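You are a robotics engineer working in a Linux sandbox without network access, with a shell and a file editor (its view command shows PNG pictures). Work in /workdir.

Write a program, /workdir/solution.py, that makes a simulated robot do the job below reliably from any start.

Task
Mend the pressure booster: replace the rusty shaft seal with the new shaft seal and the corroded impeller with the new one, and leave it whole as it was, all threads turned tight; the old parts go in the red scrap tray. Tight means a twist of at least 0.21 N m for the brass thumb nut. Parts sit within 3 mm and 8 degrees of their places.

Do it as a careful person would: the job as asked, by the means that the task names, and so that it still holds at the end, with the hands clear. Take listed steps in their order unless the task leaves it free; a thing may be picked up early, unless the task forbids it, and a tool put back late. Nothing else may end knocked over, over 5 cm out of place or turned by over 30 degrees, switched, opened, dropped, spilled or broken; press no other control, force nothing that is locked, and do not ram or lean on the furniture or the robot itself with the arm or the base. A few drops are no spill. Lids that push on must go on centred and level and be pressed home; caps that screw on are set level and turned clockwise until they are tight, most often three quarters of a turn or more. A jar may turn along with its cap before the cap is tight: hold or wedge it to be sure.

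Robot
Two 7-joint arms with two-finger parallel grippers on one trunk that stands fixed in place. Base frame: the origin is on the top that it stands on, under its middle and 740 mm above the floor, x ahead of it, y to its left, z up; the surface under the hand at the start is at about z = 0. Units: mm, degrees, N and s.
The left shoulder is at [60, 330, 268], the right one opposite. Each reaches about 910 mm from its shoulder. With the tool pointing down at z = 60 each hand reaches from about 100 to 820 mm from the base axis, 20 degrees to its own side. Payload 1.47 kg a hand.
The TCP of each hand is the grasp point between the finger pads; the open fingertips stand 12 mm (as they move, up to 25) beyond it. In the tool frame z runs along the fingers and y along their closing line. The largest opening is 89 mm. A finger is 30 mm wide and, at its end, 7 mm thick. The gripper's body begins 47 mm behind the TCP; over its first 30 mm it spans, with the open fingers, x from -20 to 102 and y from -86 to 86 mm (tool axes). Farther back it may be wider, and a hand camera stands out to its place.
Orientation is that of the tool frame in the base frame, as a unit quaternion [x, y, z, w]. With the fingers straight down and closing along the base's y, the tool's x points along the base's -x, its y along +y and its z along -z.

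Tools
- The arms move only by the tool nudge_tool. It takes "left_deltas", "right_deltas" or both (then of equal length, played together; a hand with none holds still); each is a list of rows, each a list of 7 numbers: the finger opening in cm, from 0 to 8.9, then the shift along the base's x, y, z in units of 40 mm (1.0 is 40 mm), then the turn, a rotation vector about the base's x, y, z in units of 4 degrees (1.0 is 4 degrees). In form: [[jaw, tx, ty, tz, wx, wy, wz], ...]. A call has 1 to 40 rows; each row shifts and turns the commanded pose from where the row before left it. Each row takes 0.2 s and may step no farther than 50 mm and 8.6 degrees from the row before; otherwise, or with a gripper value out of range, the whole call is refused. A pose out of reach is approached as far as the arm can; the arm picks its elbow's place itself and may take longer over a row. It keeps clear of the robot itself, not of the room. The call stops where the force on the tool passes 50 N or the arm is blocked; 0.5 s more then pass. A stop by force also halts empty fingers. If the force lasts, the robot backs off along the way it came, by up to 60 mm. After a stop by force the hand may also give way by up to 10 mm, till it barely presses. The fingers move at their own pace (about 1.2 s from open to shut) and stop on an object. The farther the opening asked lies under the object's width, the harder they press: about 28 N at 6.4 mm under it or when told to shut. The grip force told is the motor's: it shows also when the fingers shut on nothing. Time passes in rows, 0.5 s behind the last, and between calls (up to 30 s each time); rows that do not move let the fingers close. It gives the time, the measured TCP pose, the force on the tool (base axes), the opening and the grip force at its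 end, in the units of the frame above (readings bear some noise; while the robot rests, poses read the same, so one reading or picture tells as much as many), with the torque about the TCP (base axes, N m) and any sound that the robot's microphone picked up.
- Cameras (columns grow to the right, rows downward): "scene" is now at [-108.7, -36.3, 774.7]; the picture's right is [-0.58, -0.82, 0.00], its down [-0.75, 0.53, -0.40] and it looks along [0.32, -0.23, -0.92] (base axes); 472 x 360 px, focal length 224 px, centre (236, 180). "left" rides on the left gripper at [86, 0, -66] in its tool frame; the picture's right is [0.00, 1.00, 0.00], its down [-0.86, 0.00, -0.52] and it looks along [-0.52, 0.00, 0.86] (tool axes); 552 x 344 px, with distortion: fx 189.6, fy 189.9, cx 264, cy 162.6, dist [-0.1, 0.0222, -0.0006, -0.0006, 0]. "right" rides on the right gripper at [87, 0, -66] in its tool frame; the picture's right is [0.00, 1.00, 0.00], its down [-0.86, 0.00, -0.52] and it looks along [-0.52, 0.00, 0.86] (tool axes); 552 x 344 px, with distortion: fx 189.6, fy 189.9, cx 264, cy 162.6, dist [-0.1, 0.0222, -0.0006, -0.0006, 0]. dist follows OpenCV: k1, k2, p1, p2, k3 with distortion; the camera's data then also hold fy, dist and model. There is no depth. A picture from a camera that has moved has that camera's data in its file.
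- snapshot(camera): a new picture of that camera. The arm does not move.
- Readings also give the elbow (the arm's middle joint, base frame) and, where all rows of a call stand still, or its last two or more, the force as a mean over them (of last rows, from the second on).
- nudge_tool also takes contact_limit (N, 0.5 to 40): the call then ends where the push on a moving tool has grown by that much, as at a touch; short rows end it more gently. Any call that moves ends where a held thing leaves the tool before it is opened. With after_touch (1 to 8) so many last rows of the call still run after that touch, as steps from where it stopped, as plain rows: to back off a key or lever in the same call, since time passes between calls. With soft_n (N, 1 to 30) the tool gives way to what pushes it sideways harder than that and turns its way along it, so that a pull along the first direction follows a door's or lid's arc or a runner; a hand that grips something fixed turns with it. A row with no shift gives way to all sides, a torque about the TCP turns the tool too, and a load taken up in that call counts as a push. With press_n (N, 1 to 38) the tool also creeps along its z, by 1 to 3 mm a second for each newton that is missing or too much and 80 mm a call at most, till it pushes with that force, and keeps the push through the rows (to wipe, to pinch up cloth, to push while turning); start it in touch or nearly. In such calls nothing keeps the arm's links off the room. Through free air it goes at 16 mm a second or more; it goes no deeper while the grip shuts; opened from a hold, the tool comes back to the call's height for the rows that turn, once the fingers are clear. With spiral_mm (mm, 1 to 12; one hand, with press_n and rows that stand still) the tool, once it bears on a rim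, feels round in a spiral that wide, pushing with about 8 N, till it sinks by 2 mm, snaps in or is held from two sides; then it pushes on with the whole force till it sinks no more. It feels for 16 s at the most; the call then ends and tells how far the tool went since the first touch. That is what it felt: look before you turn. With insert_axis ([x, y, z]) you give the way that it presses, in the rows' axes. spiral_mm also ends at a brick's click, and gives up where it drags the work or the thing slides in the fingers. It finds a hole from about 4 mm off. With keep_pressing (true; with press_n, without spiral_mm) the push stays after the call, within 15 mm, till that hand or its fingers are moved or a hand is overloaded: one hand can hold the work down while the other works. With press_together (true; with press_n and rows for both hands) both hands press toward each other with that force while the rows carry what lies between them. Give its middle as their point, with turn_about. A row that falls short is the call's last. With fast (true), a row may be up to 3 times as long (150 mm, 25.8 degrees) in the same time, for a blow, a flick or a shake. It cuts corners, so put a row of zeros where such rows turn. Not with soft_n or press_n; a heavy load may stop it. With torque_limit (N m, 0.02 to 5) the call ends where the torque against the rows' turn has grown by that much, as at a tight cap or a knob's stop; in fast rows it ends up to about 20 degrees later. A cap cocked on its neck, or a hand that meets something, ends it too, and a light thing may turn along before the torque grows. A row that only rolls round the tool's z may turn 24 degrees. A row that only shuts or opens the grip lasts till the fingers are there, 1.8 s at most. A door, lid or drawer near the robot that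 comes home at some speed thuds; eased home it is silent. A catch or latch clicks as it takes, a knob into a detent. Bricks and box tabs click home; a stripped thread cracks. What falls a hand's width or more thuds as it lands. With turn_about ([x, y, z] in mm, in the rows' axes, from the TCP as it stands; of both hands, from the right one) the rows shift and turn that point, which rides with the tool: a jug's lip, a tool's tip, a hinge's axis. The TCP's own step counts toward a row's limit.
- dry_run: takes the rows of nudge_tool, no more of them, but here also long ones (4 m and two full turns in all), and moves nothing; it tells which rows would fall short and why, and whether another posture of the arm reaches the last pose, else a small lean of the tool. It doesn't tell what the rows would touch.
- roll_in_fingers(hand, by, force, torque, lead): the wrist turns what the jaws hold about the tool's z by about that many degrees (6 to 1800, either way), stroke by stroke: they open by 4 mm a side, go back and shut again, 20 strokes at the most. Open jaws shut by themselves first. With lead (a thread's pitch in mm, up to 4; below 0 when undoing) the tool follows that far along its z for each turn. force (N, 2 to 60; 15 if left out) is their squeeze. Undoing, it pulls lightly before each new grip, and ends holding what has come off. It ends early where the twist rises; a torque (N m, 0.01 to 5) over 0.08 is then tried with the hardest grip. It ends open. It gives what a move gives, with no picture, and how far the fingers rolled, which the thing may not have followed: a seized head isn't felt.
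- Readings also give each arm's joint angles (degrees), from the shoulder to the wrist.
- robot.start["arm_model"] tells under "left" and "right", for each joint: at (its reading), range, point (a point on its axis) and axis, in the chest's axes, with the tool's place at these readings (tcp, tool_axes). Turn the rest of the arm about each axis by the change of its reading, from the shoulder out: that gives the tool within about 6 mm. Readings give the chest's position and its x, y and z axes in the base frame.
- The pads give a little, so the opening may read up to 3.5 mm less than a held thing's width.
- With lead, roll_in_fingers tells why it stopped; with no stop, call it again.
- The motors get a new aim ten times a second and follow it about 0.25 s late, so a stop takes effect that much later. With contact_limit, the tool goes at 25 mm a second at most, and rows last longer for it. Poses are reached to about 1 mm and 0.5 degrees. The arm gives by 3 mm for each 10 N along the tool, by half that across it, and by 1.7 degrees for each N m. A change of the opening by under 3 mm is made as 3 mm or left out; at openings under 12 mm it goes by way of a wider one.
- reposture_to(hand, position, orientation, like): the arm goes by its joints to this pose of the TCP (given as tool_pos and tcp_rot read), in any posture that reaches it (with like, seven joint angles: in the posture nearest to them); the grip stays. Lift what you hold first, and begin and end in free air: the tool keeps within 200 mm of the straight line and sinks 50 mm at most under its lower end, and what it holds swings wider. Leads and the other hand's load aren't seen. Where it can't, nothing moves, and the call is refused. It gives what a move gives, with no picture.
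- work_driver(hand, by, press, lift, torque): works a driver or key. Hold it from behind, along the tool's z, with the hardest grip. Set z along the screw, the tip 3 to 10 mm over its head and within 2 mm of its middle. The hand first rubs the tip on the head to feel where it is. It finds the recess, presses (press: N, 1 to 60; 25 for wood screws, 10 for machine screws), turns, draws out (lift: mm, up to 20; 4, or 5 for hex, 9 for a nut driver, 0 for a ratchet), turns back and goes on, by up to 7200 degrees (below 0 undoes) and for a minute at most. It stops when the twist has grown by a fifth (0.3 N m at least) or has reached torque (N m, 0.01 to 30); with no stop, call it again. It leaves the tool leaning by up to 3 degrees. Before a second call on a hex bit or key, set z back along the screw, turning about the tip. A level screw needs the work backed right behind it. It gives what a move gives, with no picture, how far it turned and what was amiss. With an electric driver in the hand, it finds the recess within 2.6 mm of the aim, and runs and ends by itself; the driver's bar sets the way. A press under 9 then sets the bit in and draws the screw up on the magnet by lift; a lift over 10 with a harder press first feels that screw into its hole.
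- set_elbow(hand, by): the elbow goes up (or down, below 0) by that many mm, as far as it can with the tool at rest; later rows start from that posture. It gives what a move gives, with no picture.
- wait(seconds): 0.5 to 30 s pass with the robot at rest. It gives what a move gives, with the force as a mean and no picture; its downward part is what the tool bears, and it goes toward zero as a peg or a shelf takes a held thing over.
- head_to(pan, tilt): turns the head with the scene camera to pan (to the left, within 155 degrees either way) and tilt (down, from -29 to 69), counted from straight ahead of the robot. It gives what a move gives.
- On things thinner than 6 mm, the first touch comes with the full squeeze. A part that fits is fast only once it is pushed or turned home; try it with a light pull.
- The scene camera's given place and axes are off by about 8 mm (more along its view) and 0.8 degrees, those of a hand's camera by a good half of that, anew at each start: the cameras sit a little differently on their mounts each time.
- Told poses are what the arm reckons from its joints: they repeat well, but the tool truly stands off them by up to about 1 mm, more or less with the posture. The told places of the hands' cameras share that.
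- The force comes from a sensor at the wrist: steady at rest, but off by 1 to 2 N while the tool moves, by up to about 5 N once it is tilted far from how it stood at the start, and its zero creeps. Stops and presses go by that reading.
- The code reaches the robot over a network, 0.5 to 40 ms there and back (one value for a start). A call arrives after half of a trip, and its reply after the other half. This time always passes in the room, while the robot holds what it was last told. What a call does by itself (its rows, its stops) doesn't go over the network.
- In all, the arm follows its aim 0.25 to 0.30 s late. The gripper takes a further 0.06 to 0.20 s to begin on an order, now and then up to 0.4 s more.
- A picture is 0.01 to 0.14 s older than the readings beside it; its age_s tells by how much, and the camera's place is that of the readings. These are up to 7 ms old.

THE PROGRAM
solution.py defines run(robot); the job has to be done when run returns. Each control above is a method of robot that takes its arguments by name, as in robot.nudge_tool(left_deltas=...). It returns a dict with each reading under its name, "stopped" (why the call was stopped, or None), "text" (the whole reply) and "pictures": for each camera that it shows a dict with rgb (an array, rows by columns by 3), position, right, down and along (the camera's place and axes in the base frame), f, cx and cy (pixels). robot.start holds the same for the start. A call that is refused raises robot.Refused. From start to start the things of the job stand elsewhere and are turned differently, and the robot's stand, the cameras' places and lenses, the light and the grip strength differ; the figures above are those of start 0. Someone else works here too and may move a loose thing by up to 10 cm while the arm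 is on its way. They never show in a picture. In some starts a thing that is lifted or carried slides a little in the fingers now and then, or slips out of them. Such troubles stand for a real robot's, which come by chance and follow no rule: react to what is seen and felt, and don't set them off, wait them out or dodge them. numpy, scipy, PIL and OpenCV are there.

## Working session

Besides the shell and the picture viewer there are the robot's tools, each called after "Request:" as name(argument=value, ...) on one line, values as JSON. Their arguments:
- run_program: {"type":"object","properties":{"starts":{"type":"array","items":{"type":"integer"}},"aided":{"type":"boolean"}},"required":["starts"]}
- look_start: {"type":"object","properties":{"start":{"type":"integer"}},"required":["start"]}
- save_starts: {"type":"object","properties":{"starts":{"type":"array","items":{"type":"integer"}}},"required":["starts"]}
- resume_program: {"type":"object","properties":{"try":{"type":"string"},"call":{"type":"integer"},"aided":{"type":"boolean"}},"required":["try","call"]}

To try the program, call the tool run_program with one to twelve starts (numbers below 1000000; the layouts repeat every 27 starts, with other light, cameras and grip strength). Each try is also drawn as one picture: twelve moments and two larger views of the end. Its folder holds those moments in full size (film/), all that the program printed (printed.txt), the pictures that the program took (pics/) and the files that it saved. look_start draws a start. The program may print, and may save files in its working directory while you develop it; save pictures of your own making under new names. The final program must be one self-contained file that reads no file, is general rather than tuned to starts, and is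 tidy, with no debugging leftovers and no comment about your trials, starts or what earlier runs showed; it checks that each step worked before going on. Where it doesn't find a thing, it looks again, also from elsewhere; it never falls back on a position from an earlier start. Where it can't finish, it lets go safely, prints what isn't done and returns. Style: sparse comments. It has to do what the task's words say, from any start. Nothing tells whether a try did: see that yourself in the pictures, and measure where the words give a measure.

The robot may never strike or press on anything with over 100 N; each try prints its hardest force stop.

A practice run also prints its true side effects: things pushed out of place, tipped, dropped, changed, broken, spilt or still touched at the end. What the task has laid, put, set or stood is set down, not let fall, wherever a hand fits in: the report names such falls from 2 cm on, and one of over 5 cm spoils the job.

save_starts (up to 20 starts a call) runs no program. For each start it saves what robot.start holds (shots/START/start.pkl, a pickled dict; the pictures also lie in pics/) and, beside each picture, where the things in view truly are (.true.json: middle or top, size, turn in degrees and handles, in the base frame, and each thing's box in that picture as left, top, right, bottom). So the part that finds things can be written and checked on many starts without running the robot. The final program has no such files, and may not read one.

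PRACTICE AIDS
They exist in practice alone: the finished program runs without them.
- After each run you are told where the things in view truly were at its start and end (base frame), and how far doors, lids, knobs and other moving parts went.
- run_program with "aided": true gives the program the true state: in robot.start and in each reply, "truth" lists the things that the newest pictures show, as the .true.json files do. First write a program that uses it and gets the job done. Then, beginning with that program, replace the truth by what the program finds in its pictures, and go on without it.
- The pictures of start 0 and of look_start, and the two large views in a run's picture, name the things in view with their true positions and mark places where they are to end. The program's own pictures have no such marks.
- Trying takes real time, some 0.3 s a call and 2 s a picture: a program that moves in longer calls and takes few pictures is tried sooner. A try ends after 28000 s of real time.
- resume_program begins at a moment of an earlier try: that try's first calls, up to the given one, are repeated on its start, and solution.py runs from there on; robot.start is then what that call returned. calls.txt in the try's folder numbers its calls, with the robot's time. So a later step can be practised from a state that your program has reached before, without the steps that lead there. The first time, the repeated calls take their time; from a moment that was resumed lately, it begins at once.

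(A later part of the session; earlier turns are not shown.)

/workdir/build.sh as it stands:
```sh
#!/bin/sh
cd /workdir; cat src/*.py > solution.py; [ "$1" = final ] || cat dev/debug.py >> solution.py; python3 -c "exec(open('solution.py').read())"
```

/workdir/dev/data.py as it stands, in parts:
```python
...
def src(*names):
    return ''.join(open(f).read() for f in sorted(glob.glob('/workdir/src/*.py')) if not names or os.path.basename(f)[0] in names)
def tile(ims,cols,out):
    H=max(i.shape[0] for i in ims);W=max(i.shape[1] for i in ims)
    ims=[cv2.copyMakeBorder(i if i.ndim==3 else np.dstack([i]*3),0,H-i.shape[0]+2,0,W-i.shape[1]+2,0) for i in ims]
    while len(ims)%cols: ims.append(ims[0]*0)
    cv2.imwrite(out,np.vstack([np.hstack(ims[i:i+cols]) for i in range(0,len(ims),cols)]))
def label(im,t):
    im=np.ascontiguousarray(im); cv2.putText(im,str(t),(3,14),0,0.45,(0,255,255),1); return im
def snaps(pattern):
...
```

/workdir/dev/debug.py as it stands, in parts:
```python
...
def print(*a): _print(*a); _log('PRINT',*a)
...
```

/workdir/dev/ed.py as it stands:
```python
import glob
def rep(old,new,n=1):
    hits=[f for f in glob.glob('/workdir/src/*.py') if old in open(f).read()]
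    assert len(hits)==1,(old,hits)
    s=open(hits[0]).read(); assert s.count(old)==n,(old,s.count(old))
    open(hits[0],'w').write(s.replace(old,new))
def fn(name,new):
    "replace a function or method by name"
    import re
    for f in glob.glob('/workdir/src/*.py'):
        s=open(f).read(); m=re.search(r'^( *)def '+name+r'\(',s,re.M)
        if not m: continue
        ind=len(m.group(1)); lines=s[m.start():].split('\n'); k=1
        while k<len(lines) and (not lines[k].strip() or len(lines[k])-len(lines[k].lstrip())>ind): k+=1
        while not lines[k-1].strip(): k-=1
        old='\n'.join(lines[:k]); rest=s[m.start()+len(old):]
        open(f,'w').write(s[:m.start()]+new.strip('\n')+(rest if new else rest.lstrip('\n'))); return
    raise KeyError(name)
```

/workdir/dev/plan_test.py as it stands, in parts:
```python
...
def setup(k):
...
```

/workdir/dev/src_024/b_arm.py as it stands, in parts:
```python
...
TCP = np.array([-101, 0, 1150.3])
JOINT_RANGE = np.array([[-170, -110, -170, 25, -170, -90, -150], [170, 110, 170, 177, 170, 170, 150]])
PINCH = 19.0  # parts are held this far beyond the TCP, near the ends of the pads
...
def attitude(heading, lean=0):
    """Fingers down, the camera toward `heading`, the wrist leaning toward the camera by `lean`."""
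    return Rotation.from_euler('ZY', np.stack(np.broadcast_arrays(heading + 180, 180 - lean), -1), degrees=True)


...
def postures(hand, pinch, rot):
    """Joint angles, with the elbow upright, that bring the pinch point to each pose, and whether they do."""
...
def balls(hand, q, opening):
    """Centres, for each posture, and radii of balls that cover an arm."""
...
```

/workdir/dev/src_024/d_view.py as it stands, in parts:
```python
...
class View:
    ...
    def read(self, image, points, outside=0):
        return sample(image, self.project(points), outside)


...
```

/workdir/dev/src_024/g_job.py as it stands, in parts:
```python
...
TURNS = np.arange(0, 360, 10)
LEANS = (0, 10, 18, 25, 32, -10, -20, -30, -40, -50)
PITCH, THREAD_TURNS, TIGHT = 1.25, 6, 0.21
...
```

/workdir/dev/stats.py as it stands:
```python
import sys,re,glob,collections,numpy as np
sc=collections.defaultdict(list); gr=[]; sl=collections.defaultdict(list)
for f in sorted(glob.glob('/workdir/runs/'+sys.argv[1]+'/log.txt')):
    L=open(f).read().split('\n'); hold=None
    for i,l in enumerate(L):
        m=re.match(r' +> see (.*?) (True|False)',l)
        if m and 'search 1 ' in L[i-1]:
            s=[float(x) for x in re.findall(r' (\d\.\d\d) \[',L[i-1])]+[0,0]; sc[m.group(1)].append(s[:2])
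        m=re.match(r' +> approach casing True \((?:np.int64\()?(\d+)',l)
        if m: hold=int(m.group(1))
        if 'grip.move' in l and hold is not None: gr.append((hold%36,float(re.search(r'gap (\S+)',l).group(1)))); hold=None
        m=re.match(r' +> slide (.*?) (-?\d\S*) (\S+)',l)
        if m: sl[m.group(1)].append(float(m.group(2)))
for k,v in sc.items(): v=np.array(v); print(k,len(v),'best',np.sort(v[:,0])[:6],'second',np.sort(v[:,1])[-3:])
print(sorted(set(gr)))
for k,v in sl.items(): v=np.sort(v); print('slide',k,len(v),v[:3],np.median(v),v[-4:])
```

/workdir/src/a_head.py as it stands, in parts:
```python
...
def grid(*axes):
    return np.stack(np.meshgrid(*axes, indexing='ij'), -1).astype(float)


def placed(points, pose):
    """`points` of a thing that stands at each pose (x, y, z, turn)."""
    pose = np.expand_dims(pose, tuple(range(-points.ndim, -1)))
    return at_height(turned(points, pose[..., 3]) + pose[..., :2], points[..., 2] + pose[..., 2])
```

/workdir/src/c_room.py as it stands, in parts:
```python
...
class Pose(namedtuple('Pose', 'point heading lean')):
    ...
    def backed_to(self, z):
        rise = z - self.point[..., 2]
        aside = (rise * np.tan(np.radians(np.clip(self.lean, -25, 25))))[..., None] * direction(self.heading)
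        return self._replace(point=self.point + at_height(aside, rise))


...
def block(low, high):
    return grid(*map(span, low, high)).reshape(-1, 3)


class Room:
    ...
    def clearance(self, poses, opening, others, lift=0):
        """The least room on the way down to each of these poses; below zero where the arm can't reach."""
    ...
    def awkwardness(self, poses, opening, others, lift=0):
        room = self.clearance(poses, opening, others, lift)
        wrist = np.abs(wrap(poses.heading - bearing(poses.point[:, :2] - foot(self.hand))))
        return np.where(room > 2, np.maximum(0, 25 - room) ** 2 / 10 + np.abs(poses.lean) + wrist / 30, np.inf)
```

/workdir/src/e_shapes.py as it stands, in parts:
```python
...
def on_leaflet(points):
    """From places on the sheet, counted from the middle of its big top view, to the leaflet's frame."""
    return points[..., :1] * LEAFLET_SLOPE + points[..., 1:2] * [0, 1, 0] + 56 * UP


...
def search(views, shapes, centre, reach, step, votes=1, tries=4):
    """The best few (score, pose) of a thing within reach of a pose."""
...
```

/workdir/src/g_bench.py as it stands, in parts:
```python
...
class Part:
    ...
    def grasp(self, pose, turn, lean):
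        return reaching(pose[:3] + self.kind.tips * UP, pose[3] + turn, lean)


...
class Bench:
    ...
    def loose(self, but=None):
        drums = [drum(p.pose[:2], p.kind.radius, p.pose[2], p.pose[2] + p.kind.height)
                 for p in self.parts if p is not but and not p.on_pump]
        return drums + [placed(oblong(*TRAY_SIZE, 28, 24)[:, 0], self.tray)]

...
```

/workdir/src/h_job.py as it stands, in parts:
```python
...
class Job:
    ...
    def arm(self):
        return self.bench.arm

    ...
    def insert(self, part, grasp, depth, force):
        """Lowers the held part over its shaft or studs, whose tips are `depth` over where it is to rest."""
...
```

```bash
cd /workdir
cat > /tmp/a.py <<'EOF'
import sys; sys.path.insert(0,'/workdir/dev')
from plan_test import *
j,b=setup(16); p=b.seal
L=np.array([-60,-55,-50,-45,-40,-30,25,32,36,40]); H=grid(np.arange(0,360,5),L).reshape(-1,2)
for op in (39,34):
    r=b.arm.room.clearance(p.grasp(p.pose,*H.T),op,b.loose(p))
    for i in np.argsort(-r)[:8]: print(op,H[i],r[i].round(1),end='; ')
    print()
i=r.argmax()
for h,l in (H[i],(205,-50),(25,36)):
  for rise in (0,30,85,330):
    g=p.grasp(p.pose,h,l); g=g.backed_to(g.point[2]+rise); q,ok=postures('right',g.point,attitude(h,l)); c,rad=balls('right',q,39)
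    pts=np.vstack(b.arm.room.fixed+b.loose(p)); d,k=cKDTree(pts).query(c[0]); m=(d-rad)[4:].argmin()+4
    print(h,l,rise,ok,q.round(),m,c[0][m].round(),rad[m],pts[k[m]].round(),(d-rad)[m].round())
EOF
python3 /tmp/a.py
```

```text
39 [15. 40.] 4.4; 39 [20. 36.] 1.3; 39 [15. 36.] 0.9; 39 [20. 32.] 0.5; 39 [10. 40.] -0.6; 39 [305. -40.] -1.0; 39 [170. -55.] -1.0; 39 [170. -60.] -1.0; 
34 [15. 40.] 4.4; 34 [15. 36.] 2.6; 34 [20. 36.] 1.3; 34 [10. 40.] 1.3; 34 [20. 32.] 1.2; 34 [15. 32.] -0.9; 34 [170. -50.] -1.0; 34 [255.  36.] -1.0; 
15.0 40.0 0 [ True] [[ 64.   9.   0. 147.  35.  58.  21.]] 38 [189. -26.  29.] 19.0 [186.  -4.  20.] 4.0
15.0 40.0 30 [ True] [[ 62.   5.   0. 145.  32.  64.  24.]] 21 [132. -80.  93.] 17.0 [123. -99. 104.] 7.0
15.0 40.0 85 [ True] [[ 58.  -1.   0. 140.  27.  74.  27.]] 26 [ 99. -26. 110.] 6.0 [ 81. -26. 112.] 12.0
15.0 40.0 330 [ True] [[ 46.   4.   0.  93.  22. 117.  35.]] 13 [401.  31. 570.] 46.0 [395. 203. 566.] 127.0
205 -50 0 [False] [[  63.   20.    0.  136.   30.   70. -164.]] 26 [ 89. -76.  14.] 6.0 [ 87. -90.  10.] 9.0
205 -50 30 [False] [[  61.   16.    0.  134.   28.   76. -162.]] 20 [ 98. -17.  71.] 16.0 [ 81. -19.  90.] 9.0
205 -50 85 [False] [[  59.   12.    0.  129.   25.   85. -159.]] 16 [ 94. -21. 113.] 6.0 [ 81. -19. 112.] 8.0
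205 -50 330 [ True] [[  50.   17.    0.   79.   24.  128. -148.]] 13 [413. 102. 536.] 46.0 [404. 206. 557.] 61.0
25 36 0 [ True] [[ 69.   8.   0. 146.  29.  57.  21.]] 38 [181.  -6.  36.] 19.0 [179.  -5.  20.] -2.0
25 36 30 [ True] [[ 66.   5.   0. 144.  26.  63.  23.]] 30 [100.  -3.  94.] 17.0 [81. -4. 97.] 2.0
25 36 85 [ True] [[ 63.   0.   0. 138.  22.  73.  26.]] 26 [ 93. -22. 109.] 6.0 [ 81. -19. 112.] 7.0
25 36 330 [ True] [[ 53.   7.   0.  88.  18. 117.  31.]] 13 [367.  80. 582.] 46.0 [387. 205. 576.] 80.0
```

```bash
cd /workdir && cat > /tmp/e.py <<'EOF'
import sys; sys.path.insert(0,'/workdir/dev')
from ed import *
rep("-90, -150], [170, 110, 170, 177, 170, 170, 150]]","-90, -168], [170, 110, 170, 177, 170, 170, 168]]")
rep("""        return np.where(room > 2, np.maximum(0, 25 - room) ** 2 / 10 + np.abs(poses.lean) + wrist / 30, np.inf)""",
"""        cost = np.maximum(0, 25 - room) ** 2 / 10 + np.abs(poses.lean) + np.maximum(wrist / 30, wrist - 130)
        return np.where(room > 2, cost, np.inf)""")
rep("25, 32, -10","25, 32, 40, -10")
EOF
python3 /tmp/e.py; python3 /tmp/a.py | head -n 1; python3 dev/plan_test.py 16; ./build.sh; python3 -c "
import pickle;d=pickle.load(open('shots/0/start.pkl','rb'));print([j['range'] for j in d['arm_model']['right']['joints']] if 'joints' in d['arm_model']['right'] else d['arm_model']['right'].keys())"
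```

```text
39 [190. -50.] 5.9; 39 [190. -55.] 5.8; 39 [190. -60.] 5.8; 39 [195. -40.] 5.0; 39 [185. -60.] 4.7; 39 [190. -45.] 4.7; 39 [15. 40.] 4.4; 39 [195. -45.] 4.4; 
16 | oi 0/24 | os 10/18 | seal via -40/2 | imp 0/41 | 3s
dict_keys(['at', 'range', 'point', 'axis', 'slides', 'tcp', 'tool_axes'])
```

Request:
run_program(starts=[54,57,58,59,69,70,71,72,73,78,55,65], aided=true)

```text
start 54: the program ran to its end; ended at 880 s after 387 calls; force stops 0; side effects: none; picture: runs/025_start54/film.png
truly, at the start (base frame, mm): new shaft seal middle [71.0, 56.0, 11.0], turned 44.0 degrees; new impeller middle [201.0, 73.0, 10.0], turned 143.0 degrees; booster casing middle [147.0, -120.0, 152.0], turned -90.0 degrees; brass thumb nut middle [210.0, -120.0, 172.0], turned -90.0 degrees; brass thumb nut middle [120.0, -65.0, 172.0], turned -90.0 degrees; brass thumb nut middle [120.0, -175.0, 172.0], turned -90.0 degrees; pump scrap top [160.0, -513.0, 4.0], turned -91.0 degrees; booster leaflet middle [438.0, 147.0, 133.0], turned -81.0 degrees; blue nozzle strip middle [478.0, -200.0, 8.0], turned -92.0 degrees
truly, at the end (base frame, mm): new impeller middle [148.0, -120.0, 149.0], turned 91.0 degrees; booster casing middle [147.0, -120.0, 152.0], turned -90.0 degrees; brass thumb nut middle [210.0, -120.0, 172.0], turned 161.0 degrees; brass thumb nut middle [120.0, -65.0, 172.0], turned -179.0 degrees; brass thumb nut middle [120.0, -175.0, 172.0], turned 171.0 degrees; rusty shaft seal middle [209.0, -512.0, 15.0], turned -154.0 degrees; corroded impeller middle [128.0, -514.0, 14.0], turned 110.0 degrees; pump scrap top [160.0, -513.0, 4.0], turned -91.0 degrees
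The pressure booster is mended.

start 57: the program ran to its end; ended at 1025 s after 453 calls; force stops 0; side effects: none; picture: runs/025_start57/film.png
truly, at the start (base frame, mm): new shaft seal middle [259.0, -124.0, 11.0], turned -175.0 degrees; new impeller middle [103.0, -147.0, 10.0], turned 134.0 degrees; booster casing middle [103.0, 170.0, 152.0], turned 90.0 degrees; brass thumb nut middle [40.0, 170.0, 172.0], turned 90.0 degrees; brass thumb nut middle [130.0, 115.0, 172.0], turned 90.0 degrees; brass thumb nut middle [130.0, 225.0, 172.0], turned 90.0 degrees; pump scrap top [11.0, 494.0, 4.0], turned 88.0 degrees
truly, at the end (base frame, mm): new shaft seal middle [102.0, 170.0, 128.0], turned 136.0 degrees; new impeller middle [-224.0, 461.0, 10.0], turned -110.0 degrees; booster casing middle [192.0, 647.0, 40.0], turned -110.0 degrees; brass thumb nut middle [188.0, -6.0, 8.0], turned 38.0 degrees; brass thumb nut middle [187.0, -80.0, 8.0], turned -5.0 degrees; brass thumb nut middle [-68.0, 155.0, 8.0], turned 43.0 degrees; rusty shaft seal middle [61.0, 524.0, 15.0], turned -95.0 degrees; corroded impeller middle [-19.0, 507.0, 14.0], turned -70.0 degrees
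While fitting the new impeller: the new impeller did not go on.
While fitting the new impeller: the new impeller did not go on.
While fitting the new impeller: the new impeller did not go on.
While fitting the new impeller: the new impeller did not go on.
While fitting the new impeller: the new impeller did not go on.
While fitting the new impeller: the new impeller did not go on.
Not done: fitting the new impeller and all that follows it.

start 58: the program ran to its end; ended at 1383 s after 528 calls; force stops 0; side effects: none; picture: runs/025_start58/film.png
truly, at the start (base frame, mm): new shaft seal middle [126.0, -145.0, 11.0], turned 91.0 degrees; new impeller middle [136.0, -61.0, 10.0], turned 30.0 degrees; booster casing middle [153.0, 120.0, 152.0], turned 90.0 degrees; brass thumb nut middle [90.0, 120.0, 172.0], turned 90.0 degrees; brass thumb nut middle [180.0, 65.0, 172.0], turned 90.0 degrees; brass thumb nut middle [180.0, 175.0, 172.0], turned 90.0 degrees; pump scrap top [241.0, 492.0, 4.0], turned 121.0 degrees
truly, at the end (base frame, mm): booster casing middle [154.0, 121.0, 152.0], turned 90.0 degrees; brass thumb nut middle [90.0, 120.0, 172.0], turned -20.0 degrees; brass thumb nut middle [180.0, 65.0, 172.0], turned -6.0 degrees; brass thumb nut middle [181.0, 176.0, 172.0], turned 55.0 degrees; rusty shaft seal middle [205.0, 470.0, 15.0], turned -176.0 degrees; corroded impeller middle [271.0, 511.0, 14.0], turned -140.0 degrees; pump scrap top [241.0, 492.0, 4.0], turned 121.0 degrees
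While taking the nuts off: the nut slipped out of the fingers.
While screwing the nuts on: a nut does not get tight.
While screwing the nuts on: the nut slipped out of the fingers.
While screwing the nuts on: the nut slipped out of the fingers.
While screwing the nuts on: a nut does not get tight.
While screwing the nuts on: the fingers did not get the nut.
While screwing the nuts on: the fingers did not get the nut.
Not done: screwing the nuts on and all that follows it.

start 59: the program ran to its end; ended at 1003 s after 434 calls; force stops 0; side effects: none; picture: runs/025_start59/film.png
truly, at the start (base frame, mm): new impeller middle [274.0, 341.0, 10.0], turned -9.0 degrees; booster casing middle [147.0, 180.0, 152.0], turned -90.0 degrees; brass thumb nut middle [210.0, 180.0, 172.0], turned -90.0 degrees; brass thumb nut middle [120.0, 235.0, 172.0], turned -90.0 degrees; brass thumb nut middle [120.0, 125.0, 172.0], turned -90.0 degrees; pump scrap top [208.0, -179.0, 4.0], turned -93.0 degrees; booster leaflet middle [465.0, 414.0, 133.0], turned -89.0 degrees; blue float middle [378.0, -40.0, 21.0], turned -79.0 degrees
truly, at the end (base frame, mm): booster casing middle [146.0, 180.0, 152.0], turned -90.0 degrees; brass thumb nut middle [210.0, 180.0, 172.0], turned 153.0 degrees; brass thumb nut middle [120.0, 235.0, 172.0], turned -179.0 degrees; brass thumb nut middle [120.0, 125.0, 172.0], turned 146.0 degrees; rusty shaft seal middle [161.0, -174.0, 15.0], turned 35.0 degrees; corroded impeller middle [240.0, -181.0, 14.0], turned -70.0 degrees; pump scrap top [208.0, -179.0, 4.0], turned -93.0 degrees; booster leaflet middle [465.0, 414.0, 133.0], turned -89.0 degrees
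The pressure booster is mended.

start 69: the program ran to its end; ended at 955 s after 427 calls; force stops 0; side effects: none; picture: runs/025_start69/film.png
truly, at the start (base frame, mm): new shaft seal middle [270.0, -75.0, 11.0], turned 172.0 degrees; new impeller middle [184.0, -273.0, 10.0], turned 67.0 degrees; booster casing middle [153.0, -80.0, 152.0], turned 90.0 degrees; brass thumb nut middle [90.0, -80.0, 172.0], turned 90.0 degrees; brass thumb nut middle [180.0, -135.0, 172.0], turned 90.0 degrees; brass thumb nut middle [180.0, -25.0, 172.0], turned 90.0 degrees; pump scrap top [144.0, 152.0, 4.0], turned 99.0 degrees
truly, at the end (base frame, mm): new shaft seal middle [152.0, -80.0, 128.0], turned -157.0 degrees; new impeller middle [152.0, -80.0, 149.0], turned -90.0 degrees; booster casing middle [154.0, -81.0, 152.0], turned 90.0 degrees; brass thumb nut middle [90.0, -80.0, 172.0], turned -34.0 degrees; brass thumb nut middle [180.0, -135.0, 172.0], turned -12.0 degrees; brass thumb nut middle [180.0, -25.0, 172.0], turned 1.0 degrees; rusty shaft seal middle [99.0, 146.0, 15.0], turned 144.0 degrees; corroded impeller middle [178.0, 157.0, 14.0], turned 80.0 degrees; pump scrap top [144.0, 152.0, 4.0], turned 99.0 degrees
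While scrapping the corroded impeller: the corroded impeller slipped out of the fingers.
While fitting the new impeller: the new impeller slipped out of the fingers.
The pressure booster is mended.

start 70: the program ran to its end; ended at 1573 s after 874 calls; force stops 0; side effects: none; picture: runs/025_start70/film.png
truly, at the start (base frame, mm): new shaft seal middle [73.0, -57.0, 11.0], turned -86.0 degrees; new impeller middle [179.0, 31.0, 10.0], turned -69.0 degrees; booster casing middle [97.0, -170.0, 152.0], turned -90.0 degrees; brass thumb nut middle [160.0, -170.0, 172.0], turned -90.0 degrees; brass thumb nut middle [70.0, -115.0, 172.0], turned -90.0 degrees; brass thumb nut middle [70.0, -225.0, 172.0], turned -90.0 degrees; pump scrap top [-8.0, -553.0, 4.0], turned -82.0 degrees; booster leaflet middle [386.0, 64.0, 133.0], turned -93.0 degrees; blue float middle [328.0, -390.0, 21.0], turned -79.0 degrees; blue nozzle strip middle [428.0, -250.0, 8.0], turned -92.0 degrees; grey nozzle strip middle [328.0, -670.0, 8.0], turned -76.0 degrees
truly, at the end (base frame, mm): new impeller middle [98.0, -170.0, 149.0], turned -88.0 degrees; booster casing middle [97.0, -169.0, 152.0], turned -90.0 degrees; brass thumb nut middle [160.0, -170.0, 172.0], turned 162.0 degrees; brass thumb nut middle [112.0, 126.0, 8.0], turned 125.0 degrees; brass thumb nut middle [272.0, -285.0, 8.0], turned 37.0 degrees; rusty shaft seal middle [36.0, -546.0, 15.0], turned -15.0 degrees; corroded impeller middle [-44.0, -560.0, 14.0], turned 60.0 degrees; pump scrap top [-8.0, -553.0, 4.0], turned -82.0 degrees
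While screwing the nuts on: the nut was not where it had been seen.
While screwing the nuts on: the nut was not where it had been seen.
While screwing the nuts on: the nut was not where it had been seen.
While screwing the nuts on: the nut was not where it had been seen.
While screwing the nuts on: the nut was not where it had been seen.
While screwing the nuts on: the nut was not where it had been seen.
Not done: screwing the nuts on and all that follows it.

start 71: the program ran to its end; ended at 1127 s after 520 calls; force stops 0; side effects: none; picture: runs/025_start71/film.png
truly, at the start (base frame, mm): new shaft seal middle [30.0, 189.0, 11.0], turned 41.0 degrees; new impeller middle [254.0, 325.0, 10.0], turned -59.0 degrees; booster casing middle [147.0, 180.0, 152.0], turned -90.0 degrees; brass thumb nut middle [210.0, 180.0, 172.0], turned -90.0 degrees; brass thumb nut middle [120.0, 235.0, 172.0], turned -90.0 degrees; brass thumb nut middle [120.0, 125.0, 172.0], turned -90.0 degrees; pump scrap top [218.0, -162.0, 4.0], turned -118.0 degrees; booster leaflet middle [451.0, 416.0, 133.0], turned -84.0 degrees; blue float middle [378.0, -40.0, 21.0], turned -79.0 degrees
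truly, at the end (base frame, mm): new shaft seal middle [148.0, 180.0, 128.0], turned 14.0 degrees; new impeller middle [385.0, 111.0, 10.0], turned -120.0 degrees; booster casing middle [184.0, 582.0, 40.0], turned 30.0 degrees; brass thumb nut middle [315.0, 166.0, 8.0], turned 168.0 degrees; brass thumb nut middle [301.0, 80.0, 8.0], turned 130.0 degrees; brass thumb nut middle [244.0, 15.0, 8.0], turned -176.0 degrees; rusty shaft seal middle [179.0, -140.0, 15.0], turned -64.0 degrees; corroded impeller middle [248.0, -171.0, 14.0], turned -160.0 degrees; pump scrap top [218.0, -162.0, 4.0], turned -118.0 degrees; booster leaflet middle [451.0, 416.0, 133.0], turned -84.0 degrees
While taking the nuts off: a nut does not come off.
While fitting the new impeller: the new impeller did not go on.
While fitting the new impeller: the new impeller did not go on.
While fitting the new impeller: the new impeller did not go on.
While fitting the new impeller: the new impeller did not go on.
While fitting the new impeller: the new impeller did not go on.
While fitting the new impeller: the new impeller did not go on.
Not done: fitting the new impeller and all that follows it.

start 72: the program ran to its end; ended at 998 s after 427 calls; force stops 0; side effects: none; picture: runs/025_start72/film.png
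truly, at the start (base frame, mm): new shaft seal middle [198.0, 363.0, 11.0], turned 67.0 degrees; new impeller middle [293.0, 111.0, 10.0], turned -3.0 degrees; booster casing middle [147.0, 180.0, 152.0], turned -90.0 degrees; brass thumb nut middle [210.0, 180.0, 172.0], turned -90.0 degrees; brass thumb nut middle [120.0, 235.0, 172.0], turned -90.0 degrees; brass thumb nut middle [120.0, 125.0, 172.0], turned -90.0 degrees; pump scrap top [231.0, -182.0, 4.0], turned -77.0 degrees; booster leaflet middle [360.0, 529.0, 133.0], turned -88.0 degrees; blue float middle [378.0, -40.0, 21.0], turned -79.0 degrees; blue nozzle strip middle [478.0, 100.0, 8.0], turned -92.0 degrees
truly, at the end (base frame, mm): booster casing middle [147.0, 181.0, 152.0], turned -90.0 degrees; brass thumb nut middle [210.0, 180.0, 172.0], turned 151.0 degrees; brass thumb nut middle [120.0, 235.0, 172.0], turned 90.0 degrees; brass thumb nut middle [120.0, 125.0, 172.0], turned 164.0 degrees; rusty shaft seal middle [282.0, -171.0, 15.0], turned -25.0 degrees; corroded impeller middle [201.0, -191.0, 14.0], turned -70.0 degrees; pump scrap top [231.0, -182.0, 4.0], turned -77.0 degrees
While fitting the new seal: the fingers did not get the new seal.
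The pressure booster is mended.

start 73: the program ran to its end; ended at 866 s after 436 calls; force stops 0; side effects: none; picture: runs/025_start73/film.png
truly, at the start (base frame, mm): new shaft seal middle [302.0, 122.0, 11.0], turned 171.0 degrees; new impeller middle [172.0, 384.0, 10.0], turned 177.0 degrees; booster casing middle [147.0, 180.0, 152.0], turned -90.0 degrees; brass thumb nut middle [210.0, 180.0, 172.0], turned -90.0 degrees; brass thumb nut middle [120.0, 235.0, 172.0], turned -90.0 degrees; brass thumb nut middle [120.0, 125.0, 172.0], turned -90.0 degrees; pump scrap top [101.0, -183.0, 4.0], turned -96.0 degrees; blue float middle [378.0, -40.0, 21.0], turned -79.0 degrees; booster leaflet middle [354.0, 494.0, 133.0], turned -83.0 degrees; blue nozzle strip middle [478.0, 100.0, 8.0], turned -92.0 degrees
truly, at the end (base frame, mm): new shaft seal middle [148.0, 180.0, 128.0], turned 154.0 degrees; new impeller middle [269.0, -80.0, 10.0], turned -60.0 degrees; booster casing middle [65.0, 603.0, 40.0], turned 50.0 degrees; brass thumb nut middle [154.0, 16.0, 8.0], turned 158.0 degrees; brass thumb nut middle [240.0, 19.0, 8.0], turned 100.0 degrees; brass thumb nut middle [388.0, 171.0, 8.0], turned -106.0 degrees; rusty shaft seal middle [58.0, -175.0, 15.0], turned 51.0 degrees; corroded impeller middle [140.0, -178.0, 14.0], turned -10.0 degrees; pump scrap top [101.0, -183.0, 4.0], turned -96.0 degrees
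While taking the nuts off: the nut slipped out of the fingers.
While fitting the new impeller: the new impeller did not go on.
While fitting the new impeller: the new impeller slipped out of the fingers.
While fitting the new impeller: the fingers did not get the new impeller.
While fitting the new impeller: the new impeller did not go on.
While fitting the new impeller: the new impeller did not go on.
While fitting the new impeller: the new impeller did not go on.
Not done: fitting the new impeller and all that follows it.

start 78: the program ran to its end; ended at 1646 s after 953 calls; force stops 0; side effects: none; picture: runs/025_start78/film.png
truly, at the start (base frame, mm): new shaft seal middle [113.0, -44.0, 11.0], turned 129.0 degrees; new impeller middle [271.0, -312.0, 10.0], turned -12.0 degrees; booster casing middle [153.0, -180.0, 152.0], turned 90.0 degrees; brass thumb nut middle [90.0, -180.0, 172.0], turned 90.0 degrees; brass thumb nut middle [180.0, -235.0, 172.0], turned 90.0 degrees; brass thumb nut middle [180.0, -125.0, 172.0], turned 90.0 degrees; pump scrap top [226.0, 178.0, 4.0], turned 74.0 degrees; red scrap tray middle [226.0, 178.0, 14.0], turned 74.0 degrees
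truly, at the end (base frame, mm): new shaft seal middle [152.0, -180.0, 128.0], turned 168.0 degrees; new impeller middle [152.0, -180.0, 149.0], turned -90.0 degrees; booster casing middle [152.0, -180.0, 152.0], turned 90.0 degrees; brass thumb nut middle [90.0, -180.0, 172.0], turned 1.0 degrees; brass thumb nut middle [180.0, -235.0, 172.0], turned -41.0 degrees; brass thumb nut middle [156.0, -147.0, 172.0], turned -94.0 degrees; rusty shaft seal middle [182.0, 189.0, 15.0], turned 25.0 degrees; corroded impeller middle [258.0, 169.0, 14.0], turned 70.0 degrees; pump scrap top [226.0, 178.0, 4.0], turned 74.0 degrees
While taking the nuts off: the arm stopped in row 6 (right hand): the arm was blocked (upper arm on something outside); the commanded pose is now the measured one.
While taking the nuts off: the arm stopped in row 6 (right hand): the arm was blocked (upper arm on something outside); the commanded pose is now the measured one.
While taking the nuts off: the arm stopped in row 7 (right hand): the arm was blocked; the commanded pose is now the measured one.
While taking the nuts off: the nut slipped out of the fingers.
While screwing the nuts on: the nut was not where it had been seen.
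While screwing the nuts on: the nut was not where it had been seen.
While screwing the nuts on: the nut was not where it had been seen.
While screwing the nuts on: the nut was not found.
While screwing the nuts on: the nut was not where it had been seen.
While screwing the nuts on: the nut was not found.
Not done: screwing the nuts on and all that follows it.

start 55: the program ran to its end; ended at 822 s after 363 calls; force stops 0; side effects: none; picture: runs/025_start55/film.png
truly, at the start (base frame, mm): new shaft seal middle [228.0, 27.0, 11.0], turned -150.0 degrees; new impeller middle [176.0, 145.0, 10.0], turned 157.0 degrees; booster casing middle [147.0, -120.0, 152.0], turned -90.0 degrees; brass thumb nut middle [210.0, -120.0, 172.0], turned -90.0 degrees; brass thumb nut middle [120.0, -65.0, 172.0], turned -90.0 degrees; brass thumb nut middle [120.0, -175.0, 172.0], turned -90.0 degrees; pump scrap top [91.0, -483.0, 4.0], turned -61.0 degrees; blue float middle [378.0, -340.0, 21.0], turned -79.0 degrees; booster leaflet middle [443.0, 161.0, 133.0], turned -93.0 degrees
truly, at the end (base frame, mm): new shaft seal middle [148.0, -120.0, 128.0], turned -155.0 degrees; new impeller middle [148.0, -120.0, 149.0], turned 91.0 degrees; booster casing middle [147.0, -119.0, 152.0], turned -90.0 degrees; brass thumb nut middle [210.0, -120.0, 172.0], turned 162.0 degrees; brass thumb nut middle [120.0, -65.0, 172.0], turned -177.0 degrees; brass thumb nut middle [120.0, -175.0, 172.0], turned 170.0 degrees; rusty shaft seal middle [136.0, -465.0, 15.0], turned 71.0 degrees; corroded impeller middle [66.0, -502.0, 14.0], turned 110.0 degrees; pump scrap top [91.0, -483.0, 4.0], turned -61.0 degrees
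The pressure booster is mended.

start 65: the program ran to its end; ended at 927 s after 387 calls; force stops 0; side effects: none; picture: runs/025_start65/film.png
truly, at the start (base frame, mm): new shaft seal middle [270.0, -84.0, 11.0], turned -178.0 degrees; new impeller middle [79.0, 91.0, 10.0], turned 10.0 degrees; booster casing middle [97.0, -170.0, 152.0], turned -90.0 degrees; brass thumb nut middle [160.0, -170.0, 172.0], turned -90.0 degrees; brass thumb nut middle [70.0, -115.0, 172.0], turned -90.0 degrees; brass thumb nut middle [70.0, -225.0, 172.0], turned -90.0 degrees; pump scrap top [22.0, -500.0, 4.0], turned -59.0 degrees; booster leaflet middle [422.0, 76.0, 133.0], turned -83.0 degrees; blue float middle [328.0, -390.0, 21.0], turned -79.0 degrees; grey nozzle strip middle [328.0, -670.0, 8.0], turned -76.0 degrees; blue nozzle strip middle [428.0, -250.0, 8.0], turned -92.0 degrees
truly, at the end (base frame, mm): new shaft seal middle [98.0, -170.0, 128.0], turned -96.0 degrees; booster casing middle [97.0, -170.0, 152.0], turned -90.0 degrees; brass thumb nut middle [160.0, -170.0, 172.0], turned 163.0 degrees; brass thumb nut middle [70.0, -115.0, 172.0], turned 146.0 degrees; brass thumb nut middle [70.0, -225.0, 172.0], turned -58.0 degrees; rusty shaft seal middle [64.0, -482.0, 15.0], turned 49.0 degrees; corroded impeller middle [-8.0, -519.0, 14.0], turned 70.0 degrees; pump scrap top [22.0, -500.0, 4.0], turned -59.0 degrees
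The pressure booster is mended.
```

```bash
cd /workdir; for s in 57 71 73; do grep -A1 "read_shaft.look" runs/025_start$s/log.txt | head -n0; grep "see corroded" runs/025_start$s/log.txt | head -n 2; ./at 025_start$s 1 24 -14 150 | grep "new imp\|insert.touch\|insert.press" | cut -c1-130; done
```

```text
    > see corroded impeller True [101.9, 169.9, 139.0, -1.2]
    > see corroded impeller True [102.5, 170.2, 139.0, 92.8]
 # new impeller [102 -146 10] 135 0
 # new impeller [102 -146 18] 135 0
 # new impeller [143 -107 341] 135 0
 # new impeller [101 147 341] -1 0
 # new impeller [102 172 197] -1 0
 > slide new impeller 3.3 0.0
 # new impeller [102 172 178] -1 1
226 insert.touch 535.4 [102.4 166.2 193.0] F [-0.2 -2.2 -0.6] Tz 0.02 gap 19.9 STOP11 touch; the commanded pose now lies on the ro
 # new impeller [102 171 166] -1 0
    > see corroded impeller True [151.3, 180.5, 139.0, 180.2]
    > see corroded impeller True [152.6, 181.1, 139.0, -1.4]
    > see corroded impeller True [149.1, 179.6, 139.0, -1.6]
    > see corroded impeller True [148.6, 179.3, 139.0, 89.3]
```

```bash
cd /workdir && ./at 025_start70 1 18 0 150 | grep -v "swing_to\|SNAP\|search 4 [0-9][0-9]* *$" | head -n 16; echo; ./at 025_start71 1 45 0 150 | grep -v "stroke\|#" | tail -n 10;  echo; ./at 025_start78 1 5 0 250; grep -B3 "slipped" runs/025_start78/log.txt | cut -c1-200; grep "leant\|blocked" runs/025*/log.txt | grep -v PRINT | cut -c1-330
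```

```text
 > search 4 600 1.89 [111.5 124.6 0.0 -1.0] 1.47 [265.9 -282.9 0.0 1.0]
 > search 4 70 0.73 [157.2 -225.4 112.0 -1.0]
 > search 4 3 0.96 [156.2 -164.1 171.5 0.0]
 > seek nut [111.5 124.6 0.0 -1.0]
400 fetch.pick 860.0 [129.2 132.0 369.3] F [0.0 0.5 -0.1] Tz 0.00 gap 39.1
 > approach nut True (60 0)
403 fetch.pick 866.2 [111.2 124.0 81.1] F [-0.2 0.8 0.0] Tz 0.01 gap 39.1
 > search 1 130 1.24 [114.7 132.7 0.0 -1.0]
 > see nut False [111.5 124.6 0.0 -1.0]
405 look_from.rise 869.8 [113.0 126.0 368.7] F [-0.1 0.6 -0.1] Tz 0.00 gap 39.1
 > search 4 600 1.88 [110.9 124.6 0.0 -1.0] 1.47 [265.9 -282.9 0.0 1.0]
 > search 4 70 0.73 [156.5 -225.4 112.0 -1.0]
 > search 4 3 1.09 [154.9 -164.1 171.5 1.0]
 > seek nut [110.9 124.6 0.0 -1.0]
PRINT While screwing the nuts on: the nut was not where it had been seen.

48 unscrew.release 134.3 [209.7 182.9 197.7] F [-0.2 0.1 0.0] Tz 0.01 gap 38.7
52 unscrew.swivel 155.9 [210.0 182.6 198.6] F [-0.3 -0.2 0.0] Tz 0.00 gap 35.9
53 unscrew.grip 157.5 [209.4 181.4 198.8] F [-2.0 -3.2 0.0] Tz -0.01 gap 26.0
54 unscrew.touch 159.3 [209.3 181.7 203.8] F [-0.4 -0.8 -0.2] Tz 0.01 gap 26.0 STOP6 touch; the commanded pose now lies on the row's line as far along
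55 unscrew.release 160.5 [210.2 182.8 203.4] F [0.0 -0.1 0.0] Tz 0.00 gap 39.3
60 unscrew.swivel 188.7 [209.9 182.5 197.9] F [0.2 -0.1 0.0] Tz 0.01 gap 36.4
61 unscrew.grip 190.3 [209.0 181.5 197.8] F [-4.2 -3.8 0.2] Tz -0.01 gap 26.0
62 unscrew.touch 191.5 [209.4 181.5 197.8] F [-2.6 -0.8 0.3] Tz 0.00 gap 26.0 STOP3 touch; the commanded pose now lies on the row's line as far along 
63 unscrew.release 192.7 [210.3 182.7 197.7] F [-0.1 0.2 -0.1] Tz 0.01 gap 38.7
PRINT While taking the nuts off: a nut does not come off.

57 unscrew.settle 141.2 [180.0 -236.1 220.6] F [-0.1 0.0 -0.1] Tz -0.01 gap 36.0
58 take_off.unscrew 142.6 [179.8 -235.1 190.1] F [-0.3 0.2 -0.2] Tz 0.00 gap 36.0
59 stroke.swivel 145.0 [178.2 -235.8 188.6] F [0.0 0.0 0.4] Tz -0.01 gap 36.0 the right upper arm leant on something up to 55 N hardest press of base trunk or arm so far: 53 N STOP6 the arm was blocked (upper arm on something outside) [15.6 -78.6 17.
 # booster leaflet [-175 -416 133] 76 0
PRINT While taking the nuts off: the arm STOP6 the arm was blocked (upper arm on something outside).
        # brass thumb nut [180, -126, 194] -8 0
130 attempt.take_off.unscrew.rise.move 335.3 [179.6, -125.9, 318.9] F [-0.2, 0.4, -0.8] Tz -0.02 gap 0.0 q7 0 hardest press of base, trunk or arm so far: 53 N stopped in row 5 (right hand): the held t
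        # brass thumb nut [156, -146, 172] -96 180
PRINT While taking the nuts off: the nut slipped out of the fingers.
runs/025_start78/log.txt:59 attempt.take_off.unscrew.stroke.swivel.move 145.0 [178.2, -235.8, 188.6] F [0.0, 0.0, 0.4] Tz -0.01 gap 36.0 q7 70 the right upper arm leant on something, up to 55 N hardest press of base, trunk or arm so far: 53 N stopped in row 6 (right hand): the arm was blocked (upper arm on something outside); th
runs/025_start78/log.txt:69 attempt.take_off.unscrew.stroke.swivel.move 156.7 [177.3, -234.5, 188.6] F [0.0, 0.3, 0.0] Tz -0.01 gap 36.0 q7 71 the right upper arm leant on something, up to 53 N hardest press of base, trunk or arm so far: 53 N stopped in row 6 (right hand): the arm was blocked (upper arm on something outside); th
runs/025_start78/log.txt:79 attempt.take_off.unscrew.stroke.swivel.move 167.8 [179.8, -235.0, 190.8] F [0.7, 0.5, 0.1] Tz 0.00 gap 26.8 q7 82 the right upper arm leant on something, up to 19 N hardest press of base, trunk or arm so far: 53 N stopped in row 7 (right hand): the arm was blocked; the commanded pose is now the measur
```

```bash
cd /workdir && ./lg 025_start78 59 59 500; grep "calibrate\|reach_stud \[" runs/025_start78/log.txt runs/025_start71/log.txt | cut -c1-130 | head -n 12;  grep -m1 "# booster leaf" runs/025_start78/log.txt; grep "search .* 500" runs/025_start78/log.txt | head -n 4; python3 -c "
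import json;print(json.load(open('dev/layouts.json'))['24'])"; ./lg 025_start71 24 44 140 | grep -v "#"; cat > dev/show.py <<'EOF'
import sys; sys.path.insert(0,'/workdir/dev')
from data import *
ims=[]
for a in sys.argv[1:]:
    r,ns=a.split(':'); S=snaps(r)
    for n in ns.split(','):
        s=min(S,key=lambda s:abs(s['n']-int(n))); ims.append(label(cv2.imread(s['file']),f"{r} {s['n']} {s['where'][-30:]}"))
tile(ims,2,'/workdir/v/a.png')
EOF
python3 dev/show.py 025_start70:404 025_start78:135
```

```text
59 stroke.swivel 145.0 [178.2 -235.8 188.6] F [0.0 0.0 0.4] Tz -0.01 gap 36.0 the right upper arm leant on something up to 55 N hardest press of base trunk or arm so far: 53 N STOP6 the arm was blocked (upper arm on something outside) [15.6 -78.6 17.4 170.3 16.9 88.6 70.0]
 # booster leaflet [-175 -416 133] 76 0
PRINT While taking the nuts off: the arm STOP6 the arm was blocked (upper arm on something outside).
runs/025_start78/log.txt:    > calibrate [-2.7, 5.1, 6.0, 0.3, 0.0, -0.1] [151.7, -180.4, 0.0, -180.2]
runs/025_start78/log.txt:    > reach_stud [89.7, -180.2, 171.5] 78.8 0 270.0
runs/025_start78/log.txt:    > reach_stud [179.6, -235.7, 171.5] 38.2 0 270.0
runs/025_start78/log.txt:    > reach_stud [179.6, -235.7, 171.5] 38.2 0 270.0
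runs/025_start78/log.txt:    > reach_stud [179.6, -235.7, 171.5] 38.2 0 270.0
runs/025_start78/log.txt:    > reach_stud [179.6, -235.7, 171.5] 38.2 0 270.0
runs/025_start78/log.txt:    > reach_stud [180.0, -125.2, 171.5] 59.6 0 270.0
runs/025_start78/log.txt:    > reach_stud [89.7, -180.2, 171.5] 78.8 0 270.0
runs/025_start78/log.txt:    > reach_stud [179.6, -235.7, 171.5] 38.2 0 270.0
runs/025_start71/log.txt:    > calibrate [-0.1, 3.1, -3.2, 0.3, 0.3, 0.0] [148.3, 181.4, 0.0, 0.7]
runs/025_start71/log.txt:    > reach_stud [210.3, 182.2, 171.5] -44.5 0 270.0
runs/025_start71/log.txt:    > reach_stud [210.3, 182.2, 171.5] -44.5 0 270.0
        # booster leaflet [-171, -433, 133] 76 0
    > search 10 500 1.71 [270.4, -311.6, 0.0, 170.0] 0.87 [266.7, -325.4, 0.0, 131.0]
    > search 10 500 1.92 [112.3, -44.1, 0.0, 1.0] 1.38 [-7.7, -63.5, 0.0, 1.0]
    > search 10 500 1.27 [-84.3, -320.4, 0.0, 165.0] 0.79 [-142.3, -468.4, 0.0, 36.0]
{'dir': 'runs/022_start51', 'pump': [152.0, -180.0, 180.0], 'seal': [113.0, -44.0, 129.0], 'imp': [271.0, -312.0, -12.0], 'tray': [226.0, 178.0, 74.0], 'leaf': [-171.0, -433.0, 76.0], 'flo': [-78.0, 40.0, 101.0], 'bs': [-178.0, -100.0, 87.0], 'gs': None}
24 attempt.take_off.unscrew.reach_stud.hover.travel.swing_to 51.5 [210.1 182.1 368.9] F [0.2 0.1 0.1] Tz 0.00 gap 35.9
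 > reach_stud [210.3 182.2 171.5] -44.5 0 270.0
28 unscrew.settle 53.2 [210.1 182.2 219.7] F [0.1 -0.1 0.0] Tz 0.01 gap 35.9
29 unscrew.settle 54.0 [209.9 182.0 221.0] F [0.0 -0.1 0.0] Tz 0.01 gap 35.9
30 take_off.unscrew 55.3 [210.3 182.9 190.5] F [0.0 -0.1 0.2] Tz 0.01 gap 35.9
31 stroke.swivel 61.1 [210.5 181.9 191.5] F [0.0 0.0 -0.1] Tz 0.00 gap 35.9
32 stroke.swivel 68.2 [210.9 181.8 193.1] F [-0.2 -0.2 0.1] Tz 0.00 gap 35.9
33 stroke.swivel 74.8 [210.2 183.0 193.0] F [-0.1 0.2 0.1] Tz 0.00 gap 35.9
34 stroke.swivel 81.8 [210.4 181.8 194.5] F [0.0 -0.2 0.3] Tz -0.01 gap 35.9
35 stroke.swivel 89.0 [210.6 182.0 194.8] F [0.0 0.0 0.2] Tz 0.00 gap 35.9
36 stroke.swivel 95.5 [209.6 181.9 196.2] F [-0.1 -0.1 -0.3] Tz -0.01 gap 35.9
37 stroke.swivel 102.3 [210.9 183.2 197.3] F [-0.1 0.1 0.1] Tz 0.01 gap 35.9
38 stroke.swivel 109.2 [209.5 181.8 197.7] F [0.1 0.2 0.0] Tz 0.00 gap 35.9
39 stroke.swivel 116.0 [210.7 182.0 198.8] F [-0.2 -0.1 0.1] Tz 0.01 gap 35.9
40 unscrew.swivel 117.8 [210.8 182.1 198.3] F [-0.1 0.1 0.0] Tz 0.01 gap 35.9
41 unscrew.grip 119.3 [209.5 181.3 198.0] F [-3.4 -2.6 0.3] Tz 0.00 gap 25.5
42 unscrew.touch 121.3 [209.7 181.7 202.8] F [-2.6 -4.3 -0.5] Tz 0.01 gap 25.5 STOP7 touch; the commanded pose now lies on the row's line as
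43 unscrew.release 122.9 [209.6 181.7 202.6] F [0.0 0.0 -0.1] Tz 0.01 gap 39.3
44 stroke.swivel 128.7 [211.5 182.6 199.0] F [-0.4 0.2 0.0] Tz 0.01 gap 35.6
```

View /workdir/v/a.png

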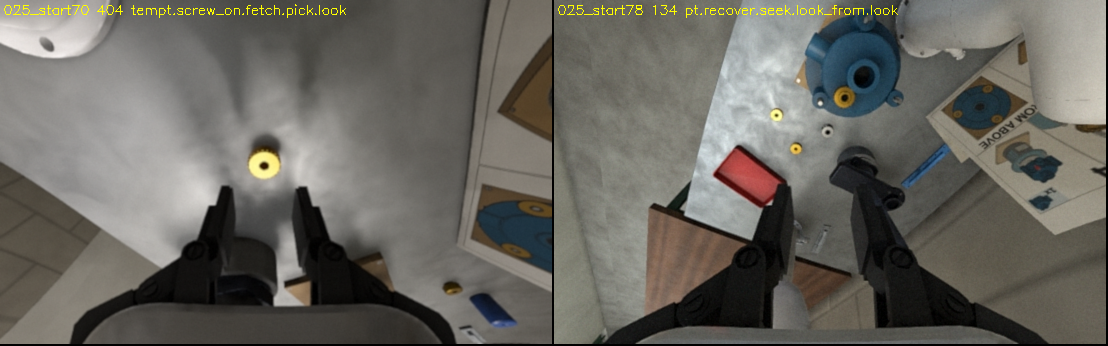

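```bash
cd /workdir && cat > dev/slips.py <<'EOF'
import sys,re,glob
for f in sorted(glob.glob('/workdir/runs/'+sys.argv[1]+'/log.txt')):
    L=open(f).read().split('\n')
    for i,l in enumerate(L):
        m=re.search('the (\w+ )?(\w+) slipped',l)
        if l.startswith('PRINT') and m:
            c=[k for k in range(i) if re.match(r'\d+ .*gap',L[k])][-2:]
            def sh(x): 
                g=re.match(r'(\d+) (\S+) \S+ (\[.*?\])',x); r=re.search(r'row \d+',x); return f"{g[1]} {'.'.join(g[2].split('.')[-3:-1])} {g[3]} {r[0] if r else ''}"
            t=[x.strip() for x in L[c[1]:i+30] if x.strip().startswith('#') and m[2] in x]
            print(f.split('/')[3][4:],'|',sh(L[c[0]]),'|',sh(L[c[1]]),'|',*t[:2])
EOF
python3 dev/slips.py '02[45]*' | sed 's/, / /g'; cat > /tmp/a.py <<'EOF'
import sys; sys.path.insert(0,'/workdir/dev')
from data import *
exec(src())
q=np.array([[15.6,-78.6,17.4,170.3,16.9,88.6,70.0]]); c,r=balls('right',q,36)
sheet=placed(on_leaflet(block((-64, -86, 0), (241, 338, 0))),np.array([-84.3, -320.4, 0.0, 165.0]))
print(sheet.mean(0),sheet[:,2].max())
d,k=cKDTree(sheet).query(c[0]); 
for i in np.argsort(d-r)[:4]: print(i,c[0][i].round(),r[i],sheet[k[i]].round(),(d-r)[i].round(1))
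q0=postures('right',np.array([179.6,-235.7,171.5]),attitude(38.2))[0]; c,r=balls('right',q0,36); print(q0.round(),(cKDTree(sheet).query(c[0])[0]-r).min())
EOF
python3 /tmp/a.py; grep "leant" runs/025_start78/log.txt | sed 's/.*measured one//'; ./at 025_start58 2 34 0 120 | grep "tighten\|#" | sed -E 's/\[[^]]*\] F \[[^]]*\]//' | tail -n 36
```

```text
start54 | 101 carry.hover [184.1 190.3 368.4]  | 104 unscrew.set_down [183.9 189.5 41.5] row 11 |
start58 | 107 unscrew.rise [179.9 176.4 369.1]  | 108 hover.travel [207.2 -190.4 368.5]  | # brass thumb nut [247 -220 8] 158 180
start58 | 405 unscrew.rise [180.2 175.6 369.0]  | 406 hover.travel [237.1 -30.3 388.7]  | # brass thumb nut [70 -92 36] 35 21 # brass thumb nut [21 -103 8] 173 180
start58 | 425 put_aside.pick [26.1 -103.0 36.3]  | 426 pick.rise [48.2 -107.7 160.8] row 6 | # brass thumb nut [28 -106 8] -162 180
start69 | 146 pick.grip [152.2 -80.0 172.6]  | 147 fetch.pick [153.9 -80.0 204.0] row 9 | # corroded impeller [152 -80 149] 91 0
start69 | 249 fetch.pick [-142.9 -627.9 43.1]  | 250 pick.rise [-142.6 -628.8 368.3] row 12 | # new impeller [-143 -629 14] 82 5 # new impeller [-142 -629 10] 82 0
start73 | 117 unscrew.set_down [358.3 199.4 72.1]  | 118 unscrew.set_down [358.3 199.1 40.2] row 8 | # brass thumb nut [388 171 8] -106 180
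start73 | 283 fetch.pick [270.0 -81.3 43.2]  | 284 pick.rise [269.9 -80.5 161.1] row 6 | # new impeller [272 -79 10] -63 0
start78 | 129 unscrew.touch [179.8 -126.0 212.6]  | 130 unscrew.rise [179.6 -125.9 318.9] row 5 | # brass thumb nut [156 -146 172] -96 180 # brass thumb nut [156 -147 172] -96 180
[-159.6534175  -430.65391137  132.64324823] 264.7121223120497
4 [-167. -390.  325.] 46.0 [-223. -373.  265.] 38.0
5 [-211. -390.  375.] 48.0 [-227. -388.  265.] 63.0
3 [-112. -378.  304.] 46.0 [-206. -353.  244.] 67.9
6 [-192. -445.  394.] 48.0 [-239. -434.  265.] 89.9
[[ 38. -76.   0. 171.  -0.  85.   0.]] 96.54948225811066
 [15.6, -78.6, 17.4, 170.3, 16.9, 88.6, 70.0]
 [12.9, -79.6, 19.6, 170.1, 19.2, 89.6, 70.8]
 [3.7, -83.5, 25.5, 169.3, 24.9, 92.9, 82.4]
365 screw_on.tighten 869.3  Tz 0.02 gap 28.1
 # nut [181 175 172] 25 180
366 screw_on.tighten 876.3  Tz 0.04 gap 28.1
 # nut [180 176 172] -94 180
367 screw_on.tighten 877.7  Tz 0.02 gap 35.9
368 tighten.swivel 881.7  Tz 0.01 gap 28.1
 # nut [180 176 172] -93 179
369 screw_on.tighten 890.3  Tz 0.03 gap 28.1
 # nut [180 176 174] 117 179
370 screw_on.tighten 897.5  Tz 0.02 gap 27.7
 # nut [180 176 172] -2 179
371 screw_on.tighten 898.5  Tz 0.01 gap 35.9
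 # nut [180 176 172] -3 180
372 tighten.swivel 902.5  Tz 0.02 gap 27.7
 # nut [180 175 172] -1 180
373 screw_on.tighten 911.0  Tz 0.03 gap 27.7
 # nut [180 176 172] -150 180
374 screw_on.tighten 918.2  Tz 0.02 gap 26.1
 # nut [180 176 172] 107 180
375 screw_on.tighten 919.8  Tz 0.02 gap 36.3
 # nut [180 176 172] 106 180
376 tighten.swivel 923.6  Tz 0.02 gap 26.1
 # nut [180 175 172] 106 180
377 screw_on.tighten 932.2  Tz 0.02 gap 26.1
 # nut [180 176 172] -44 179
378 screw_on.tighten 939.2  Tz 0.01 gap 26.1
 # nut [181 176 172] -165 179
379 screw_on.tighten 940.6  Tz 0.01 gap 35.9
 # nut [181 176 172] -165 180
380 tighten.swivel 944.6  Tz 0.01 gap 26.1
 # nut [180 176 172] -165 180
381 screw_on.tighten 953.2  Tz 0.02 gap 26.1
 # nut [180 176 173] 46 180
382 screw_on.tighten 960.2  Tz 0.00 gap 26.1
 # nut [181 176 172] -74 180
383 screw_on.tighten 961.2  Tz 0.02 gap 35.9/workdir/dev/slips.py:5: SyntaxWarning: invalid escape sequence '\w'
  m=re.search('the (\w+ )?(\w+) slipped',l)
```

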